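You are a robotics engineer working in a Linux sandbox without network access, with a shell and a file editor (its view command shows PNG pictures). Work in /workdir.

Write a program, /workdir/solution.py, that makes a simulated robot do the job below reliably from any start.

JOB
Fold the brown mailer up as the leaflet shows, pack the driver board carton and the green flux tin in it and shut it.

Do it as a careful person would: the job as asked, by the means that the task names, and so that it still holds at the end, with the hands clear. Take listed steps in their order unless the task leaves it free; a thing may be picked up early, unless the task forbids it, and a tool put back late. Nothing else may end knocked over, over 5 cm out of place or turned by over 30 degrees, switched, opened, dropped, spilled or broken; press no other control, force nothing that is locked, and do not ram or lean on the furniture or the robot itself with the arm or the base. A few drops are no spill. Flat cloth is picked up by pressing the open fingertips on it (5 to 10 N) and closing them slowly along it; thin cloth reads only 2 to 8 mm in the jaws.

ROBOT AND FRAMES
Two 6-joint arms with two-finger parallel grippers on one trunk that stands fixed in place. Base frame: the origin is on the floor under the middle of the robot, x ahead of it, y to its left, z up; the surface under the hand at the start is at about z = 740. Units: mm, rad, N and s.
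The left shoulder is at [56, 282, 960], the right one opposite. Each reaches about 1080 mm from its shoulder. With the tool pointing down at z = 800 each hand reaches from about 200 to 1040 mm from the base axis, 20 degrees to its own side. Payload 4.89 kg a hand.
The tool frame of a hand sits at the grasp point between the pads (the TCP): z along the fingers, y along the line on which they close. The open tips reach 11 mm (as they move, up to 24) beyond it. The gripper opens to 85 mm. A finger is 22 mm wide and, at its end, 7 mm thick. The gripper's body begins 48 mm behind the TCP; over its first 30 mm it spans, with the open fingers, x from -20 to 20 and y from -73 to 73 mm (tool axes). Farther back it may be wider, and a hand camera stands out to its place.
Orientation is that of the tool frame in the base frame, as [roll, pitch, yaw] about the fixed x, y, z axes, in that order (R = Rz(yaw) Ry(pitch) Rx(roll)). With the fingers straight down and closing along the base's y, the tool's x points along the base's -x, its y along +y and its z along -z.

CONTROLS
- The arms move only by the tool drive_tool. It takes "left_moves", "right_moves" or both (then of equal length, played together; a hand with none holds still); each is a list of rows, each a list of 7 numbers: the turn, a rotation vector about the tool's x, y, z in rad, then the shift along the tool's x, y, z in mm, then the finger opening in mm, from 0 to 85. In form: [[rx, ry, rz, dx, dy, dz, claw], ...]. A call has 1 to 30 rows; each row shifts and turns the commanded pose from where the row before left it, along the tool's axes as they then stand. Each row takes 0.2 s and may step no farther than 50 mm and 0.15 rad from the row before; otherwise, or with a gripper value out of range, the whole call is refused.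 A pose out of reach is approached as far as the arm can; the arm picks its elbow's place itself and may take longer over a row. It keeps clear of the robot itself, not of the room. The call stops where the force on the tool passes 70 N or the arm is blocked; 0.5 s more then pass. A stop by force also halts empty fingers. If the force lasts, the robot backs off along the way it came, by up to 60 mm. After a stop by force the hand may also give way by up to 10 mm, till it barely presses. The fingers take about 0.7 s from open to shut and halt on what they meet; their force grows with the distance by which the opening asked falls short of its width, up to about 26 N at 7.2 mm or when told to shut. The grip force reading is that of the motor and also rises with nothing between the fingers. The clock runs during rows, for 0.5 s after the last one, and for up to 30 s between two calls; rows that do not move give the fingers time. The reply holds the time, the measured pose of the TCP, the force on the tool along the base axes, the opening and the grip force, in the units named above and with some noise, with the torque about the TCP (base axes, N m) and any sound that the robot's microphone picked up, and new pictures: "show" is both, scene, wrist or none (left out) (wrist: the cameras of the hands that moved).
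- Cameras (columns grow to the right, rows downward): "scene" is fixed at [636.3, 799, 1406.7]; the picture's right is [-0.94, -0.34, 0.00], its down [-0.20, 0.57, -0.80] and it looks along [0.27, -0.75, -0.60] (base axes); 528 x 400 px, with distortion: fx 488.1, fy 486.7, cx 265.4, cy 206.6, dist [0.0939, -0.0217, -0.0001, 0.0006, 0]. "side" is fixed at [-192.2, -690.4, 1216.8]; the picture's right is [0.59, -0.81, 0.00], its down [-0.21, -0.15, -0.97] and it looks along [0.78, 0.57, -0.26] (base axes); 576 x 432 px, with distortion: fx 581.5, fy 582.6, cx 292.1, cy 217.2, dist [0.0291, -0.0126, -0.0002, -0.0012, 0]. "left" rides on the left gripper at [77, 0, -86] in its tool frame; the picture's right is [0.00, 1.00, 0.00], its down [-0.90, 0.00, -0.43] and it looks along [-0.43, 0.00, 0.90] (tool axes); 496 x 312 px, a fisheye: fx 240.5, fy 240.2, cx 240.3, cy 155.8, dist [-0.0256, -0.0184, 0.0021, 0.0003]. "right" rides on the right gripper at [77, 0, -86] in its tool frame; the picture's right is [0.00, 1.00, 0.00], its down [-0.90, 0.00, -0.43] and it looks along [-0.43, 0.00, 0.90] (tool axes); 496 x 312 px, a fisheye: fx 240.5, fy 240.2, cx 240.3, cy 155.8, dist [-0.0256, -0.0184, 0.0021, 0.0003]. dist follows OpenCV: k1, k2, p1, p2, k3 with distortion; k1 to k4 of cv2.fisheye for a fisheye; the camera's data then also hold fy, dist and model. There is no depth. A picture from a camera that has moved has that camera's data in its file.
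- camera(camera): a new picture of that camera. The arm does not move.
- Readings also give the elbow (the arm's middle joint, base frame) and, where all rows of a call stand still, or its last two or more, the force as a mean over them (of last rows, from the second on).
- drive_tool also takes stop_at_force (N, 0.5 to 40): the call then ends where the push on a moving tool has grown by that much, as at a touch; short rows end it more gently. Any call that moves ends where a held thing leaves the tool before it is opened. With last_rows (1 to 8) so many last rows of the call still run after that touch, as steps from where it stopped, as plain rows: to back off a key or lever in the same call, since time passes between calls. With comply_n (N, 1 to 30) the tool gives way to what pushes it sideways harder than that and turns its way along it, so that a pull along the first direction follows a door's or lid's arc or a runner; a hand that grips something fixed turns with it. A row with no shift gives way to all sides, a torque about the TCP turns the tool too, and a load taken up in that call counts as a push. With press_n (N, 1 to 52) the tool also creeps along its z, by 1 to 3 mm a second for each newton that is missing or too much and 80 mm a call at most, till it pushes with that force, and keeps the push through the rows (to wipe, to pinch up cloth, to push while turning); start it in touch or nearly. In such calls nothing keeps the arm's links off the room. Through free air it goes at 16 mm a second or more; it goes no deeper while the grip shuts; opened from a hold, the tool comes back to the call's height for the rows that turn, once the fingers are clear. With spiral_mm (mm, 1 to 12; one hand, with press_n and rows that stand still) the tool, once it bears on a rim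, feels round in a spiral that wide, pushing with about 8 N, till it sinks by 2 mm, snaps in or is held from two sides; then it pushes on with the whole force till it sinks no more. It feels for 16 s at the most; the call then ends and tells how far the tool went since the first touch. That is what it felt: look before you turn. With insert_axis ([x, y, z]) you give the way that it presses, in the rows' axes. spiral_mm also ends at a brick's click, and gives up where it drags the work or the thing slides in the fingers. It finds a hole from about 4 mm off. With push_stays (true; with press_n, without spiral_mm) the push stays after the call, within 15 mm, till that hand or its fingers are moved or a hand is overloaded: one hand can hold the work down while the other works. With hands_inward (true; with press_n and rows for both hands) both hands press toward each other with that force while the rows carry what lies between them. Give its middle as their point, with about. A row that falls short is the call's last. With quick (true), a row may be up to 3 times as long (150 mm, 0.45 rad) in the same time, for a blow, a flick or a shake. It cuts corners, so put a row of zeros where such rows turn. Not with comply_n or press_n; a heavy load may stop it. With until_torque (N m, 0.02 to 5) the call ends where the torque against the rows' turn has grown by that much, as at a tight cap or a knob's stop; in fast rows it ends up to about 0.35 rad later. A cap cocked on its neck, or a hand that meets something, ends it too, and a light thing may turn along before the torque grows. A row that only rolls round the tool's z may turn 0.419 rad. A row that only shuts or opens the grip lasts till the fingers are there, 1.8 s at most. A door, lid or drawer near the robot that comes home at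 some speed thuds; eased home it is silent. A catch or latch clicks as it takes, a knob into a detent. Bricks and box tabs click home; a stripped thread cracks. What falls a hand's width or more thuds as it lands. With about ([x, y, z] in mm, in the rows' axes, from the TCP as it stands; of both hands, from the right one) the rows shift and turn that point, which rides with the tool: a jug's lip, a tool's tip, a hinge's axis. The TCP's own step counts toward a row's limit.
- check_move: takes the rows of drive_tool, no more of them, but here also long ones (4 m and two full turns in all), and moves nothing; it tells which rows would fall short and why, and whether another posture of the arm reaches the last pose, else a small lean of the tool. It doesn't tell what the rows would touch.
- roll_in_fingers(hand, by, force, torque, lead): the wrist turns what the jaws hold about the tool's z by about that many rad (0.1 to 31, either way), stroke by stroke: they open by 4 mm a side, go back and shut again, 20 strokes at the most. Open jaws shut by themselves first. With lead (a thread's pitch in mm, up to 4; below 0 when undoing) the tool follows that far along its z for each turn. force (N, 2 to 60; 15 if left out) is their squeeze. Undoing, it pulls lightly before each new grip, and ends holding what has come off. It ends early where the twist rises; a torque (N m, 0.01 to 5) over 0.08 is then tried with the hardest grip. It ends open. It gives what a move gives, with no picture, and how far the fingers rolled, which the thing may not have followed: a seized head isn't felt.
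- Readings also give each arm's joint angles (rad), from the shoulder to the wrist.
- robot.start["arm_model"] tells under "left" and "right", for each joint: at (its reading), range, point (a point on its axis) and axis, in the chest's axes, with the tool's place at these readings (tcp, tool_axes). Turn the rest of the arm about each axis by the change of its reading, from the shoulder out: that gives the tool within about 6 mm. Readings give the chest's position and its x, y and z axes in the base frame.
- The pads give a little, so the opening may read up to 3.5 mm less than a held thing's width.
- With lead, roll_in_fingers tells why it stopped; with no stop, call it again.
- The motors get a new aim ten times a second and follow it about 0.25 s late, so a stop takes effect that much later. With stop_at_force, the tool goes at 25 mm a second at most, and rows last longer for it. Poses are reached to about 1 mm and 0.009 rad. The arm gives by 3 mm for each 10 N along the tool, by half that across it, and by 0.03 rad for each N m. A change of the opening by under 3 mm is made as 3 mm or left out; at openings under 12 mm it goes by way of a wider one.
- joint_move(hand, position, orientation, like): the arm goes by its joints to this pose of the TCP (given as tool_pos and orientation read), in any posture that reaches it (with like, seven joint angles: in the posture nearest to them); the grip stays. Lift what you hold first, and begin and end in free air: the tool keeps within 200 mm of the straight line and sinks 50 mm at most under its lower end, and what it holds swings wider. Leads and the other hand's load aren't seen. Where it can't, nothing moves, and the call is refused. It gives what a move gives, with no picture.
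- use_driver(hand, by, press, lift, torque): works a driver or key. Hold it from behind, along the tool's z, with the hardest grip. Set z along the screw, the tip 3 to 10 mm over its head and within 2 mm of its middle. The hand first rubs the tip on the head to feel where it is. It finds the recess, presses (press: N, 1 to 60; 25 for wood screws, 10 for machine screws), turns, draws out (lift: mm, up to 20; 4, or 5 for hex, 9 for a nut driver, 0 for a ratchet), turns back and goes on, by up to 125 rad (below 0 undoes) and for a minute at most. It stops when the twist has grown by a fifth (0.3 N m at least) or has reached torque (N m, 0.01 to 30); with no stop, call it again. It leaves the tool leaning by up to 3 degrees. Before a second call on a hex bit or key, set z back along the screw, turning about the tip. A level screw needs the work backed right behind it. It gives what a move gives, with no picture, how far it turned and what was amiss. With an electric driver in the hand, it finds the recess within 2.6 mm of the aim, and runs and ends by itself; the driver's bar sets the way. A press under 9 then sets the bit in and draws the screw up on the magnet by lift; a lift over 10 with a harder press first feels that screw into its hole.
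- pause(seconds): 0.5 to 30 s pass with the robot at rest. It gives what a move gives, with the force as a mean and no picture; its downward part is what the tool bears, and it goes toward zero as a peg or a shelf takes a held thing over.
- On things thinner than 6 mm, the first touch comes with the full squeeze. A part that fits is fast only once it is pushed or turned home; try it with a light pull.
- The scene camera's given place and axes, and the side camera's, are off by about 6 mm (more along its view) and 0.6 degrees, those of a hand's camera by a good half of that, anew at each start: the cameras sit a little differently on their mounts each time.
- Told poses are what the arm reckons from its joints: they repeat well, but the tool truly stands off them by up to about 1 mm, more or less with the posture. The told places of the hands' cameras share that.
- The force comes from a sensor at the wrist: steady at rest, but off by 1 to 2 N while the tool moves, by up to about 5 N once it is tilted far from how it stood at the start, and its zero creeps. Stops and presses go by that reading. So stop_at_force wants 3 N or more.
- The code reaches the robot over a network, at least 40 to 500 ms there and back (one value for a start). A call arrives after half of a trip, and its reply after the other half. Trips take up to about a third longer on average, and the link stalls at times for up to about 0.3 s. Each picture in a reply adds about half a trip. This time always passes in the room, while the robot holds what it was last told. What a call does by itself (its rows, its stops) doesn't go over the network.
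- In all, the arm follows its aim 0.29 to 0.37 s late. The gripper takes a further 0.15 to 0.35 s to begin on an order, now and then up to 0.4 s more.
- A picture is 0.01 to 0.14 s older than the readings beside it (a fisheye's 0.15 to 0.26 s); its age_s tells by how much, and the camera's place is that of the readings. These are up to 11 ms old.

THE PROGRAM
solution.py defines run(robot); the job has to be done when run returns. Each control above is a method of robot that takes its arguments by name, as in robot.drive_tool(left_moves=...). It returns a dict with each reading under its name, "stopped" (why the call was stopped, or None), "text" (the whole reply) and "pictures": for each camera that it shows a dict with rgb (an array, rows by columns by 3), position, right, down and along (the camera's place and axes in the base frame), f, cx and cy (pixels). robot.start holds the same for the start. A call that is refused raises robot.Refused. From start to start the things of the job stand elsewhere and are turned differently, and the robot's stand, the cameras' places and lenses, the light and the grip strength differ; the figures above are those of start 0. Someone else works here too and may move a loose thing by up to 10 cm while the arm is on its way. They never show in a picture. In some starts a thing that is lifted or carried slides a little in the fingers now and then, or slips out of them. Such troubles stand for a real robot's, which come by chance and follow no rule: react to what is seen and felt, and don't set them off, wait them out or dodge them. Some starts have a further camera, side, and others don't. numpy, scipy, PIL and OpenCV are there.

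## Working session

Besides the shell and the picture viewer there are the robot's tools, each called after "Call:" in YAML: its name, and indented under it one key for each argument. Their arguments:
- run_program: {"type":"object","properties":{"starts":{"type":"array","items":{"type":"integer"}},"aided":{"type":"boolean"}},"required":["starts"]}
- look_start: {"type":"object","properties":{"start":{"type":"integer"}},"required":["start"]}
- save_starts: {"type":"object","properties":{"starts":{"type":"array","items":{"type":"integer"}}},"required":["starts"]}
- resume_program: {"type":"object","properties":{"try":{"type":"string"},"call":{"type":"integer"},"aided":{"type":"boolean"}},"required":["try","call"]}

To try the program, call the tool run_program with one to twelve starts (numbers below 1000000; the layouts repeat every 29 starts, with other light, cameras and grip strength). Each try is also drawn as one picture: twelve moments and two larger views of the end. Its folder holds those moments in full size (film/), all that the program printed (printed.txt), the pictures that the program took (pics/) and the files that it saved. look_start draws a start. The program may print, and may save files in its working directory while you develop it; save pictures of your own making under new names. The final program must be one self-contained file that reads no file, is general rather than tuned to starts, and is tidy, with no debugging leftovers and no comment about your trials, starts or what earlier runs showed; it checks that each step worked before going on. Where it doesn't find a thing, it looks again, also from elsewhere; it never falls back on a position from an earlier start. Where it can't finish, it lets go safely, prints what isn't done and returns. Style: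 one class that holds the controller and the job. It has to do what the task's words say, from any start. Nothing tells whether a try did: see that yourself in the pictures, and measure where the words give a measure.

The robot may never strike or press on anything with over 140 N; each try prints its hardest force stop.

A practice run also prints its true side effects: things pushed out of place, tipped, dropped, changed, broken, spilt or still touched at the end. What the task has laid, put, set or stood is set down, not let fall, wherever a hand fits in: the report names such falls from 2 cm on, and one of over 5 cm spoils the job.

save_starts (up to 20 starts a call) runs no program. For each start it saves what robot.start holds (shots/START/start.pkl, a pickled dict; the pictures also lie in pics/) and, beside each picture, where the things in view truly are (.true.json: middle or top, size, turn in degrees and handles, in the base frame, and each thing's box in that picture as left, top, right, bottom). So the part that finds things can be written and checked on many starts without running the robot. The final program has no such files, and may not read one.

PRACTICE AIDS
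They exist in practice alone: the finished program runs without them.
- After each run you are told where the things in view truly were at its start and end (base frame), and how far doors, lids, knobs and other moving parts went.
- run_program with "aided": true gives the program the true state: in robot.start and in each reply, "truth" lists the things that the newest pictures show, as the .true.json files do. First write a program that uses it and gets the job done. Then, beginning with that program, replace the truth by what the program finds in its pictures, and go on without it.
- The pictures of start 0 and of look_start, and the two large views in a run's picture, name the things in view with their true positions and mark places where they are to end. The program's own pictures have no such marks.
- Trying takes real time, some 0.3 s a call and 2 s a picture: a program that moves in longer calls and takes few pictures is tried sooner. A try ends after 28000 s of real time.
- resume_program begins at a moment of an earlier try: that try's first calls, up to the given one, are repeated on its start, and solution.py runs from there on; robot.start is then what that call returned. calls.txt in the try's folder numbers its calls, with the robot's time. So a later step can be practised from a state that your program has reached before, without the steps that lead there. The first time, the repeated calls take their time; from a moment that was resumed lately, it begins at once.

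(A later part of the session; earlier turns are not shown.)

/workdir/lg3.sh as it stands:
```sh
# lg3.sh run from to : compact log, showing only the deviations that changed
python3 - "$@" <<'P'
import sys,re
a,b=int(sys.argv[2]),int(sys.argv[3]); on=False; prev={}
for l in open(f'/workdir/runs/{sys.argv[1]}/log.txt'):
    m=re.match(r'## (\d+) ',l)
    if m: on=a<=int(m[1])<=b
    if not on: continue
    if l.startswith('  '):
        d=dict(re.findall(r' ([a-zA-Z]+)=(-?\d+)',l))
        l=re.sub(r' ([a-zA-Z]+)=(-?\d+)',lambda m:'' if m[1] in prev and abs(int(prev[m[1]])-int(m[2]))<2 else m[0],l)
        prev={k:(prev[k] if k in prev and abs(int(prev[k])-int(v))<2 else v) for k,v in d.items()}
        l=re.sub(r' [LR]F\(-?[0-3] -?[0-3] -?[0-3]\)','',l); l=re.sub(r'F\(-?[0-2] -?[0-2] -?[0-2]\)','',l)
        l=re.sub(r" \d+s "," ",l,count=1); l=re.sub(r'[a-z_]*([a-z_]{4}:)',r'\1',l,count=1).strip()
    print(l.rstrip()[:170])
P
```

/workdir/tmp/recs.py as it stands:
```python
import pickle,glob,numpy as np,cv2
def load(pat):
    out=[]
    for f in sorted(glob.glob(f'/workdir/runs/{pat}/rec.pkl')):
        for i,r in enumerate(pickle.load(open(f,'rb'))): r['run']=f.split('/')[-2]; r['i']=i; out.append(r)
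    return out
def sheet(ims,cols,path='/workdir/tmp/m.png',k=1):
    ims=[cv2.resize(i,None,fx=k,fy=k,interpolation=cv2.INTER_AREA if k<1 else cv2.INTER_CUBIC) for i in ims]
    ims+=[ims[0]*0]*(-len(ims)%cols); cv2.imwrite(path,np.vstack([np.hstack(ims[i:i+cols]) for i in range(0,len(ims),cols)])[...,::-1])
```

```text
truly, parts that move: brown mailer left front ear turns from 90 (shut) to 0 (open) degrees: -0 at the start, -39 to 157.1 on the way, 89.5 at the end; brown mailer right front ear turns from 90 (shut) to 0 (open) degrees: -0 at the start, -39 to 158.7 on the way, 89.5 at the end; brown mailer front wall turns from 90 (shut) to 0 (open) degrees: 0 at the start, -2.5 to 149.6 on the way, 89.4 at the end; brown mailer left wall top turns from 90 (shut) to 0 (open) degrees: -0 at the start, -0.1 to 99 on the way, 88.5 at the end; brown mailer left outer wall turns from 90 (shut) to 0 (open) degrees: -0 at the start, -0 to 90.2 on the way, 89.5 at the end; brown mailer left inner wall turns from 90 (shut) to 0 (open) degrees: 0 at the start, 0 to 108.9 on the way, 90.8 at the end; brown mailer right inner wall turns from 90 (shut) to 0 (open) degrees: 0 at the start, 0 to 109 on the way, 88.4 at the end; brown mailer right wall top turns from 90 (shut) to 0 (open) degrees: 0 at the start, -1.3 to 98.5 on the way, 90.9 at the end
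The mailer is folded, packed and shut.

start 24: the program ran to its end; ended at 667 s after 271 calls; force stops 0; side effects: none; picture: runs/048_start24/film.png
truly, at the start (base frame, mm): brown mailer middle [794.0, 308.0, 741.0], turned -180.0 degrees; driver board carton middle [660.0, 24.0, 748.0], turned 26.0 degrees; brown mailer inside top [794.0, 304.0, 743.0], turned -180.0 degrees; green flux tin middle [767.0, -57.0, 748.0], turned -32.0 degrees; brown mailer right front ear middle [679.0, 391.0, 741.0], turned to -0.0 degrees (shut 90.0, open 0.0); brown mailer right inner wall middle [608.0, 306.0, 741.0], turned to -0.0 degrees (shut 90.0, open 0.0); brown mailer right wall top middle [640.0, 307.0, 741.0], turned to -0.0 degrees (shut 90.0, open 0.0); brown mailer right outer wall middle [672.0, 307.0, 741.0], turned to -0.0 degrees (shut 90.0, open 0.0); brown mailer front wall middle [794.0, 393.0, 741.0], turned to 0.0 degrees (shut 90.0, open 0.0); duster middle [699.0, -276.0, 757.0], its own corners [[765.0, -186.0, 741.0], [799.0, -281.0, 746.0], [630.0, -288.0, 749.0], [645.0, -199.0, 741.0]], 25% lying open; brown mailer right back ear middle [680.0, 223.0, 741.0], turned to 0.0 degrees (shut 90.0, open 0.0)
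truly, at the end (base frame, mm): brown mailer middle [689.0, 183.0, 741.0], turned -91.0 degrees; driver board carton middle [687.0, 222.0, 751.0], turned 0.0 degrees; brown mailer inside top [693.0, 183.0, 743.0], turned -91.0 degrees; green flux tin middle [689.0, 150.0, 751.0], turned -66.0 degrees; brown mailer right wall top middle [688.0, 93.0, 799.0], turned to 91.9 degrees (shut 90.0, open 0.0); brown mailer left wall top middle [690.0, 273.0, 800.0], turned to 89.4 degrees (shut 90.0, open 0.0); brown mailer right front ear middle [656.0, 93.0, 770.0], turned to 89.5 degrees (shut 90.0, open 0.0); brown mailer left front ear middle [658.0, 274.0, 770.0], turned to 89.5 degrees (shut 90.0, open 0.0); brown mailer right outer wall middle [688.0, 90.0, 771.0], turned to 89.5 degrees (shut 90.0, open 0.0); brown mailer left outer wall middle [690.0, 277.0, 771.0], turned to 89.5 degrees (shut 90.0, open 0.0); brown mailer right inner wall middle [688.0, 97.0, 771.0], turned to 87.4 degrees (shut 90.0, open 0.0); brown mailer right lid wing middle [688.0, 104.0, 776.0], turned to 98.8 degrees (shut 90.0, open 0.0); brown mailer left lid wing middle [690.0, 263.0, 776.0], turned to 95.0 degrees (shut 90.0, open 0.0); brown mailer left inner wall middle [690.0, 270.0, 771.0], turned to 89.9 degrees (shut 90.0, open 0.0); brown mailer right back ear middle [719.0, 93.0, 769.0], turned to 89.5 degrees (shut 90.0, open 0.0); brown mailer left back ear middle [721.0, 273.0, 769.0], turned to 89.5 degrees (shut 90.0, open 0.0)
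truly, parts that move: brown mailer right front ear turns from 90 (shut) to 0 (open) degrees: -0 at the start, -48.5 to 153.4 on the way, 89.5 at the end; brown mailer right inner wall turns from 90 (shut) to 0 (open) degrees: -0 at the start, -0 to 108.1 on the way, 87.4 at the end; brown mailer right wall top turns from 90 (shut) to 0 (open) degrees: -0 at the start, -1.2 to 98.4 on the way, 91.9 at the end; brown mailer right outer wall turns from 90 (shut) to 0 (open) degrees: -0 at the start, -0.1 to 90.4 on the way, 89.5 at the end; brown mailer front wall turns from 90 (shut) to 0 (open) degrees: 0 at the start, -2.5 to 152 on the way, 89.1 at the end; brown mailer right back ear turns from 90 (shut) to 0 (open) degrees: 0 at the start, -37.2 to 152.5 on the way, 89.5 at the end; brown mailer right lid wing turns from 90 (shut) to 0 (open) degrees: 0 at the start, 0 to 172 on the way, 98.8 at the end; brown mailer back wall turns from 90 (shut) to 0 (open) degrees: -0 at the start, -0.7 to 150.9 on the way, 91.3 at the end
The mailer is folded, packed and shut.
```

```bash
cd /workdir; cat > fails.sh <<'E'
# fails.sh 048 : failures per start
for d in /workdir/runs/$1_start*; do echo "${d##*start}: $(awk '/^## [0-9]/{s=$2} /FAILED/{print s": "substr($0,18,55)} /^## end/{print $3}' $d/log.txt | uniq -c | sed -E 's/^ +1 //; s/^ +//' | tr '\n' ';')"; done
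E
chmod +x fails.sh; ./fails.sh 048; ./lg3.sh 048_start14 5 5 | head -24 | cut -c1-120; ./lg3.sh 048_start17 0 0 | head -18 | cut -c1-170
```

```text
12: 16: a pose is out of reach');653s;
14: 4 5: the mailer does not come to the edge of the table');439s;
15: 640s;
16: 0: the green flux tin is not in the fingers');14: something is in the way of the driver board carton');16: the lid has sprung back to 38 degrees');739s;
17: 4 0: a pose is out of reach');96s;
18: 610s;
19: 711s;
21: 16: a pose is out of reach');608s;
22: 677s;
23: 16: the lid has sprung back to 49 degrees');2 16: the lid has sprung back to 53 degrees');746s;
24: 667s;
5: 584s;
## 5 pull_to_edge call 83 202s
84 edge:966 L(-30 -60 30)g50 box(-1 2 1)0.2 rW=0
85 edge:967 L(-31 -57 30)g3 box(-1 -1 1)0.2
86 arry:956 L(-31 -57 30)g3 box(-1 -1 2)0.0
87 edge:969 L(-31 -57 30)g30 box(-1 -1 1)0.0
88 edge:970 L(-60 -40 131)g30 box(-1 -1 1)0.0
89 look:557 L(-0 -29 335)g85 box(-1 -1 1)0.0
# look True 0.82 {} E=23 box(-1 2 1)0.4 rW=0
91 edge:966 L(-31 -61 31)g50 box(-1 2 1)0.4
92 edge:967 L(-30 -57 30)g3 box(-0 -1 2)-0.6
93 arry:956 L(-30 -58 30)g3 box(-1 -1 2)0.0
94 edge:969 L(-31 -58 31)g30 box(-1 -1 1)0.0
95 edge:970 L(-60 -41 131)g30 box(-1 -1 1)0.0
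96 look:557 L(-1 -30 335)g85 box(-1 -1 1)0.0
# look True 0.81 {} E=22 box(-1 3 1)0.3 rW=0
98 edge:966 L(-31 -61 31)g50 box(-1 3 1)0.3
99 edge:967 L(-31 -58 30)g3 box(-1 -1 2)0.3
100 arry:956 L(-31 -58 30)g3 box(-0 -2 2)0.0
101 edge:969 L(-31 -58 31)g30 box(-0 -1 1)0.0
102 edge:970 L(-61 -41 131)g30 box(-0 -1 1)0.0
103 look:557 L(-1 -30 336)g85 box(-0 -1 1)0.0
# look True 0.83 {} E=22 box(-1 4 1)0.5 rW=0
# FAILED Failed('the mailer does not come to the edge of the table')
105 draw:326 L(-191 -70 181)g0 box(-1 4 1)0.5
## 0 clear_the_way call 0 0s
1 rvey:568 L(666 205 339)g85 R(665 -120 338)g85 box(825 279 1)-49.0
4 rvey:568 L(698 205 370)g85 R(697 -120 370)g85 box(825 279 1)-49.0
# item carton (array([757.,  58.]), np.int64(318)) ('true', [757.0, 52.0, 748.0], -42.0, 0, 'inbox', array([ 124.6, -202.4,    8. ]))
# item ux tin (array([ 810., -137.]), 0) ('true', [808.0, -137.0, 748.0], -97.0, 0, 'inbox', array([ 299.2, -290.9,    8. ]))
# fit 4 share 0.93 at [826.7 281.3 -49.6] box(1 -3 1)0.6
# edge True 638.8
7 look:557 R(141 -246 260)g85 box(1 -3 1)0.6
# item carton (array([760.,  53.]), np.int64(318)) ('true', [757.0, 52.0, 748.0], -42.0, 0, 'inbox', array([ 129.5, -201.7,    8. ]))
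# grip right 498 22.0
9 pick:714 R(130 -209 156)g85 box(1 -3 1)0.6
# FAILED Failed('a pose is out of reach')
10 draw:326 L(-190 -70 180)g0F(1 -3 -1) box(1 -3 1)0.6
11 draw:324 R(113 -216 238)g85 box(1 -3 1)0.6
12 draw:326 R(176 -95 187)g0 box(1 -3 1)0.6
13 rvey:568 L(-46 -172 339)g85 R(204 -383 339)g85 box(1 -3 1)0.6
16 rvey:568 L(-26 -149 371)g85 R(221 -358 370)g85 box(1 -3 1)0.6
# item carton (array([757.,  58.]), np.int64(318)) ('true', [757.0, 52.0, 748.0], -42.0, 0, 'inbox', array([ 127.6, -201.8,    8. ]))
```

```bash
cd /workdir && for n in 12 16 21; do echo == $n; ./lg3.sh 048_start$n 13 13 | cut -c1-110;  grep -A400 '^## 14' runs/048_start$n/log.txt | grep -E '^# look' | cut -c1-70; done; cd tmp; cat > i5.py <<'E'
from recs import *
import sys
for d in sorted(glob.glob(f'/workdir/runs/{sys.argv[1]}_start*')):
    R=load(d.split('/')[-1]); o=[]
    for r in R:
        if 'inspect' in r['by'] and r['tag'] in('fold_front_wall','fold_ears_right'): o.append((r['true']['front wall'],r['true']['back wall']))
    print(d.split('start')[-1],o)
E
python3 i5.py 048
```

```text
== 12
## 13 push_onto_table call 193 476s
194 arry:956 L(-89 -10 24)g10 box(2 -2 2)0.0 lW=94 liw=90
195 draw:320 L(-89 -11 26)g36 box(2 -2 1)0.0 lwt=89
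196 draw:324 L(-89 -37 104)g36 box(2 -2 1)0.0
197 draw:326 L(-189 -70 181)g0 box(2 -2 1)0.0
# look True 0.98 {} E=97 box(0 1 1)-0.1 lW=94 lwt=89 liw=90
# look True 0.96 {} E=97 box(1 1 1)-0.1 lW=94 lwt=89 liw=90
# look True 0.98 {} E=98 box(1 0 1)-0.2 lW=94 lwt=89 liw=90
# look True 0.98 {} E=97 box(1 1 1)-0.2 lW=94 lwt=89 liw=90
# look True 0.92 {'bw': 90, 'fw': 89, 'l': 37, 'fp': 78, 'lfe': 89, 'l
# look True 0.95 {'l': 90, 'fp': 90} E=79 box(3 1 1)-0.6 lW=94 lwt=88 
== 16
## 13 push_onto_table call 212 512s
213 arry:956 L(-91 -9 24)g10 box(-1 1 1)0.0 lW=94
214 draw:320 L(-91 -9 25)g36 box(-1 1 1)0.0 lwt=90
215 draw:324 L(-91 -36 104)g36 box(-1 1 1)0.0
216 draw:326 L(-190 -70 180)g0 box(-1 1 1)0.0
# look True 0.92 {} E=99 box(2 2 1)0.0 lW=94 lwt=90
# look True 0.93 {'bw': 90, 'fw': 88, 'l': -3, 'fp': 55, 'lfe': 89, 'l
# look True 0.92 {} E=99 box(2 2 1)0.1 lwt=90
# look True 0.91 {} E=99 box(2 1 1)0.1 lwt=90
# look True 0.92 {} E=99 box(2 1 1)0.2 lwt=90
# look True 0.92 {} E=99 box(2 1 1)0.1 lwt=90
# look True 0.72 {'l': 38, 'fp': 60} E=69 box(0 1 1)-0.3 lwt=89 liw=90
# look True 0.80 {'bw': 90, 'fw': 88, 'l': 38, 'fp': 78, 'lfe': 89, 'l
# look True 0.97 {'l': 90, 'fp': 90} E=69 box(1 1 1)0.0 lwt=89 liw=91
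== 21
## 13 push_onto_table call 163 430s
164 arry:956 L(-91 -10 24)g10 box(-2 1 2)0.0 lW=94
165 draw:320 L(-91 -10 25)g35 box(-1 0 1)0.0
166 draw:324 L(-91 -37 104)g35 box(-1 0 1)0.0
167 draw:326 L(-190 -70 181)g0F(-2 -3 0) box(-1 0 1)0.0
# look True 0.92 {} E=98 box(-0 2 1)-0.2 
# look True 0.95 {} E=99 box(-2 2 1)-0.4 
# look True 0.97 {} E=99 box(-2 2 1)-0.0 
# look True 0.97 {} E=98 box(-2 3 1)0.1 
# look True 0.97 {'bw': 90, 'fw': 89, 'l': 38, 'fp': 78, 'lfe': 89, 'l
# look True 0.90 {'l': 90, 'fp': 90} E=81 box(-1 1 1)-0.3 
12 [(87.7, 87.3), (82.5, 81.9)]
14 [(87.1, 86.7)]
15 [(87.5, 88.7), (81.6, 84.9)]
16 [(88.5, 87.3), (81.7, 82.7)]
17 []
18 [(86.9, 88.2), (82.0, 83.0)]
19 [(87.2, 88.9), (81.1, 83.8)]
21 [(87.3, 88.4), (81.2, 84.3)]
22 [(87.7, 87.6), (82.1, 82.5)]
23 [(86.8, 87.7), (80.6, 83.6)]
24 [(88.2, 86.4), (82.7, 81.7)]
5 [(86.9, 87.2), (80.4, 83.6)]
```

```bash
cd /workdir; wc -l src/*.py; cat src/a_head.py src/b_move.py
```

```text
  233 src/a_head.py
  121 src/b_move.py
  196 src/c_see.py
  100 src/d_look.py
  571 src/e_job.py
 1221 total
"""Folds the brown mailer up, packs the carton and the tin in it and shuts it.

Lengths are in mm and angles in degrees. The box frame has its origin under the
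middle of the mailer's floor, x to the mailer's right, y toward the lid, z up.
The mailer is folded at the table's front edge, where a finger gets under it.
"""
import re
from contextlib import suppress
from functools import partial

import cv2
import numpy as np
from scipy.spatial import KDTree
from scipy.spatial.transform import Rotation

LEFT, RIGHT = 'left', 'right'
SIDE = {LEFT: -1, RIGHT: 1}
OTHER = {LEFT: RIGHT, RIGHT: LEFT}
X, Y, Z = np.eye(3)
TABLE_Z = 740.0
CARD = 3.0
ITEM_HEIGHT = 17.0
CARTON, TIN = 'driver board carton', 'green flux tin'
ITEM_WIDTH = {CARTON: 48.0, TIN: 51.0}
ITEM_RADIUS = {CARTON: 46.0, TIN: 26.0}
OPEN = 85.0
TRIES = 4
REACH = 916.0
FOLD_Y, FOLD_YAW = 190.0, -90.0
PACK_X, PACK_LEAN, PACK_TILT = 36.0, 22.0, 14.0
POSE_LEEWAY = {'x': 30, 'y': 30, 'yaw': 10}
LOOSE_CREASES = ('back wall', 'front wall', 'lid', 'flap',
                 *(f'{side} {name}' for side in SIDE for name in ('front ear', 'back ear', 'inner wall', 'wing')))
CAMERA_AT = np.array([77.0, 0.0, -86.0])
FINGERTIP = np.array([[i * x, j * y, z] for x, y, z in ((11, 7.5, 0), (10, 13, -6))
                      for i in (-1, 1) for j in (-1, 1)])


class Failed(Exception):
    """A step did not work, and cannot be put right."""


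def vec(*values):
    return np.array(values, float)


def unit(v):
    return np.asarray(v, float) / np.linalg.norm(v)


def cos_sin(angle):
    return np.cos(np.radians(angle)), np.sin(np.radians(angle))


def wrap(angle, period=360):
    return (angle + period / 2) % period - period / 2


def ramp(value, zero, one):
    return np.clip((value - zero) / (one - zero), 0, 1)


def rot(axis, angle):
    return cv2.Rodrigues(unit(axis) * np.radians(angle))[0]


def pointing(along, camera_side):
    """Tool axes with the fingers along a direction and the camera to one side."""
    z = unit(along)
    x = unit(camera_side - z * (camera_side @ z))
    return np.column_stack([x, np.cross(z, x), z])


def lean(to_x, to_y, roll=0):
    """Tool axes of a hand that points down, with its wrist leaning toward +x and +y."""
    return rot((-to_y, to_x, 1e-9), np.hypot(to_x, to_y)) @ pointing(-Z, rot(Z, roll) @ -Y)


def slant(azimuth, tilt, camera_side):
    """Tool axes of a hand whose wrist is tilted from the vertical toward an azimuth."""
    c, s = cos_sin(tilt)
    return pointing(-vec(*cos_sin(azimuth), 0) * s - Z * c, camera_side)


def camera_pose(place, target, camera_side):
    """The pose of an open hand whose camera, at place, looks at target past the fingers."""
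    axes = pointing(np.subtract(target, place), camera_side) @ rot(Y, 13)
    return place - axes @ CAMERA_AT, axes, OPEN


def shifted(pose, shift=0.0, gap=None):
    return pose[0] + shift, pose[1], pose[2] if gap is None else gap


def turn_between(a, b):
    return Rotation.from_matrix(a[1].T @ b[1]).as_rotvec()


def between(a, b, share):
    return a[0] + share * (b[0] - a[0]), a[1] @ cv2.Rodrigues(share * turn_between(a, b))[0], b[2]


def plan_track(paths, step):
    """Cuts the hands' paths, which are played together, into rows of at most step."""
    track, start = [], {hand: poses[0] for hand, poses in paths.items()}
    for i in range(1, max(map(len, paths.values()))):
        goal = {hand: poses[min(i, len(poses) - 1)] for hand, poses in paths.items()}
        count = 1 + int(0.999 * max(max(np.linalg.norm(goal[hand][0] - start[hand][0]) / step,
                                        np.linalg.norm(turn_between(start[hand], goal[hand])) / 0.13)
                                    for hand in paths))
        track += [{hand: between(start[hand], goal[hand], (j + 1) / count) for hand in paths} for j in range(count)]
        start = goal
    return track


def rows_along(poses):
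    return [np.r_[turn_between(a, b), (b[0] - a[0]) @ a[1], b[2]].tolist() for a, b in zip(poses, poses[1:])]


def tip_length(gap):
    """How far the fingertips reach beyond the TCP."""
    return np.sqrt(57.5 ** 2 - (gap / 2 - 5.7) ** 2) - 33.0


def standoff(axes, normal):
    """Distance from a panel's mid-plane to the middle of a shut fingertip touching it."""
    return np.max(-FINGERTIP @ axes.T @ normal) + CARD / 2


def on_arc(angle, radius, offset):
    """Where a point of a panel, offset to its underside, is once the panel is folded by angle."""
    c, s = cos_sin(angle)
    return radius * c + offset * s, radius * s - offset * c


def rectangle(x0, x1, y0, y1):
    return np.array([[x0, y0], [x1, y0], [x1, y1], [x0, y1]], float)


def mailer_panels():
    """For each panel of the flat mailer: parent, point on its crease, crease axis, outline."""
    ear = np.array([[90, 60], [142.5, 60], [142.5, 96], [118, 111.5], [90, 111.5]], float)
    curve = np.column_stack(cos_sin(np.linspace(-90, 0, 7)))
    wing = np.vstack([vec(82, 176) + (48.5, 55.5) * curve, [[130.5, 202], [82, 218]]])
    flap = np.vstack([[[78, 224]], vec(58, 255.5) + 20 * curve[::-1] * [1, -1]])
    inner = np.array([[158.1, -54], [215, -51], [215, 51], [158.1, 54]])
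    panels = {
        'floor': (None, None, None, rectangle(-93, 93, -56.5, 56.5)),
        'front wall': ('floor', vec(0, -56.5, 0), -X, rectangle(-90, 90, -114.5, -56.5)),
        'back wall': ('floor', vec(0, 56.5, 0), X, rectangle(-90, 90, 56.5, 114.5)),
        'lid': ('back wall', vec(0, 114.5, 0), X, rectangle(-82, 82, 114.5, 224)),
        'flap': ('lid', vec(0, 224, 0), X, np.vstack([flap, flap[::-1] * [-1, 1]])),
    }
    for side, k in SIDE.items():
        for name, parent, x, outline in (
                ('front ear', 'front wall', 90, ear * [1, -1]),
                ('back ear', 'back wall', 90, ear),
                ('wing', 'lid', 82, wing),
                ('outer wall', 'floor', 93, rectangle(93, 151.2, -57.5, 57.5)),
                ('wall top', f'{side} outer wall', 151.2, rectangle(151.2, 158.1, -56, 56)),
                ('inner wall', f'{side} wall top', 158.1, inner)):
            panels[f'{side} {name}'] = (parent, vec(k * x, 0, 0), -k * Y, outline * [k, 1])
    return panels


def rim_points(outline):
    """Evenly spread points of an outline, each with a neighbour along it and one above it."""
    points = []
    for a, b in zip(outline, np.roll(outline, -1, axis=0)):
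        a, b = vec(*a, 0), vec(*b, 0)
        for t in np.linspace(0, 1, int(np.linalg.norm(b - a) / 6) + 1, endpoint=False):
            point = a + t * (b - a)
            points.append([point, point + unit(b - a), point + Z * CARD / 2])
    return np.array(points)


PANELS = mailer_panels()
RIMS = {name: rim_points(panel[3]) for name, panel in PANELS.items()}


def panel_rims(state):
    """The rim points of all panels in the base frame, for a pose and crease angles."""
    frames = {'floor': (rot(Z, state['yaw']), vec(state['x'], state['y'], TABLE_Z + CARD / 2))}
    for name, (parent, crease, axis, _) in PANELS.items():
        if parent:
            axes, origin = frames[parent]
            fold = rot(axis, state[name])
            frames[name] = (axes @ fold, origin + axes @ (crease - fold @ crease))
    return [RIMS[name] @ axes.T + origin for name, (axes, origin) in frames.items()]


def project(view, points, state):
    """Fisheye pixels of base-frame points, with the state's correction of the camera mount."""
    mount = vec(*(state[view['hand'], i] for i in range(6)))
    local = ((points - view['position']) @ view['axes'] - mount[:3]) @ cv2.Rodrigues(np.radians(mount[3:]))[0]
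    radius = np.hypot(local[..., 0], local[..., 1]) + 1e-9
    theta = np.arctan2(radius, local[..., 2])
    scale = theta * np.polyval([*view['dist'][::-1], 1], theta ** 2) / radius
    return local[..., :2] * scale[..., None] * (view['f'], view['fy']) + (view['cx'], view['cy'])


def sample(image, pixels):
    return cv2.remap(image, pixels.astype(np.float32), None, cv2.INTER_LINEAR)


def fill(image, pixels):
    cv2.fillPoly(image, [np.round(pixels * 16).astype(np.int32)], 1, shift=4)


def hand_blocks(gap):
    """Corners, in the tool frame, of blocks that enclose a hand and its wrist."""
    tip, half = tip_length(gap), gap / 2
    spans = [((-25, 25), (-45, 45), (-95, -44)), ((-55, 100), (-42, 42), (-330, -75))]
    for k in (-1, 1):
        spans += [((-14, 14), (k * (half - 3), k * (half + 17)), (tip - 40, tip + 3)),
                  ((-21, 21), (k * (half - 3), k * (half + 30)), (tip - 50, tip - 33)),
                  ((-22, 22), (k * 8, k * 76), (-85, tip - 50))]
    return [np.array([[x, y, z] for x in xs for y in ys for z in zs]) for xs, ys, zs in spans]


def best_match(maps, template, yaws):
    """Score, pixel and yaw at which template(x, y), turned by yaw, fits a stack of maps best."""
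    best = (-np.inf, None, None)
    for yaw in yaws:
        weights = np.array(template(yaw), np.float32)
        scores = sum(cv2.filter2D(m, -1, w, borderType=cv2.BORDER_CONSTANT) for m, w in zip(maps, weights))
        pixel = np.unravel_index(np.argmax(scores), scores.shape)
        score = scores[pixel] / np.maximum(weights, 0).sum()
        if score > best[0]:
            best = (score, pixel, yaw)
    return best




class MailerJob:
    """Drives the robot, keeps track of the mailer and does the job step by step."""

    def __init__(self, robot):
        self.robot = robot
        self.reading = robot.start
        self.shoulder = {hand: np.add(robot.start['chest position'], robot.start['arm_model'][hand]['point'][0])
                         for hand in SIDE}
        self.aim = {hand: (*self.measured(hand), OPEN) for hand in SIDE}
        self.off_aim = set()
        self.heard = ''
        self.holder = None
        self.taken = None
        self.at_edge = False
        self.state = dict.fromkeys([*POSE_LEEWAY, *PANELS, *self.mount_leeway()], 0.0)
        self.table_tint = {}
        self.edge = None
        self.items = {}

    # ---- moving ----

    def measured(self, hand):
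        return (vec(*self.reading[f'{hand}_tool_pos']),
                Rotation.from_euler('xyz', self.reading[f'{hand}_orientation']).as_matrix())

    def gap(self, hand):
        return self.reading[f'{hand}_finger_gap']

    def force(self, hand):
        return vec(*self.reading[f'{hand}_ft_force'])

    def drive(self, paths, step=40, hold=0, **options):
        """Drives the hands through their poses (TCP, tool axes, opening). Tells if a touch ended it."""
        track = plan_track({hand: [self.aim[hand], *poses] for hand, poses in paths.items()}, step)
        track += track[-1:] * hold
        while track:
            rows, track = track[:30], track[30:]
            moves = {f'{hand}_moves': rows_along([self.aim[hand], *(row[hand] for row in rows)]) for hand in paths}
            self.reading = self.robot.drive_tool(**moves, **options)
            self.heard += self.reading.get('heard') or ''
            stop, pressing = self.reading['stopped'], 'press_n' in options
            short = not pressing and any(np.linalg.norm(self.measured(hand)[0] - rows[-1][hand][0]) > 25
                                         for hand in paths)
            for hand in paths:
                unsure = stop or pressing or short or hand in self.off_aim
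                self.aim[hand] = (*self.measured(hand), rows[-1][hand][2]) if unsure else rows[-1][hand]
            self.off_aim = self.off_aim | set(paths) if pressing or short else self.off_aim - set(paths)
            if stop and 'left the tool' in stop:
                number = re.search(r'row (\d+)', stop)
                track = rows[int(number[1]) - 1 if number else -1:] + track
                return self.drive({hand: [row[hand] for row in track] for hand in paths}, step, **options)
            if stop and 'stop_at_force' in options:
                return True
            if stop or short:
                raise Failed(stop or 'a pose is out of reach')
        return False

    def move(self, hand, *poses, **options):
        return self.drive({hand: poses}, **options)

    def press(self, hand, force, toward=-Z, hold=2, wipe=0.0):
        """Pushes along a direction of the box frame; the push stays until the hand moves."""
        axis = self.box_axes() @ unit(toward) @ self.aim[hand][1]
        self.move(hand, shifted(self.aim[hand], wipe), step=1.5, hold=hold, press_n=force, push_stays=True,
                  insert_axis=axis.tolist())

    def box_axes(self):
        return rot(Z, self.state['yaw'])

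    def point(self, *xyz):
        """A point of the box frame in the base frame."""
        return vec(self.state['x'], self.state['y'], TABLE_Z) + self.box_axes() @ xyz

    def at(self, tip, axes, gap=0):
        """The pose that puts the fingertips at a point, with point and axes in the box frame."""
        axes = self.box_axes() @ axes
        return self.point(*tip) - axes[:, 2] * tip_length(gap), axes, gap

    def resting(self, hand):
        return self.at((SIDE[hand] * 190, -70, 180), lean(SIDE[hand] * 30, -12))

    def withdraw(self, hand):
        """Lets go, backs out along the fingers and goes to wait beside the mailer."""
        if self.gap(hand) > 1.5 and self.aim[hand][2] == 0:
            self.move(hand, shifted(self.aim[hand], gap=min(self.gap(hand) + 26, OPEN)), hold=3)
        if hand == self.holder:
            self.holder = None
        if self.aim[hand][0][2] < TABLE_Z + 230:
            self.move(hand, shifted(self.aim[hand], -60 * self.aim[hand][1][:, 2] + 25 * Z))
        rise = max(0, TABLE_Z + 130 - self.aim[hand][0][2])
        self.move(hand, shifted(self.aim[hand], rise * Z), self.resting(hand))

    def let_go(self):
        if self.holder:
            self.withdraw(self.holder)

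    def stands(self, side):
        return self.state[f'{side} outer wall'] > 75

    def steady(self, hand):
        """Has one hand hold the mailer: by its side wall once that stands, before that by its floor."""
        if self.holder == hand:
            return
        self.let_go()
        self.holder, k = hand, SIDE[hand]
        if not self.stands(hand):
            self.pin(hand, k * 30, 0, lean(k * 45, -4))
            return
        axes = lean(0, -26)
        self.move(hand, self.at((k * 89.5, -47, 110), axes, 45), self.at((k * 89.5, -9, 29), axes, 45))
        self.move(hand, self.at((k * 89.5, -9, 24), axes), hold=3)
        if not 5 < self.gap(hand) < 16:
            raise Failed(f'the {hand} wall is not between the fingers')

    def pin(self, hand, x, y, axes, force=30, heights=(70, 15, 0), step=40):
        """Presses the mailer onto the table with the shut fingertips."""
        level = CARD + standoff(axes, Z) + 1.5
        self.move(hand, *(self.at((x, y, level + z), axes) for z in heights), step=step)
        self.press(hand, force)
```

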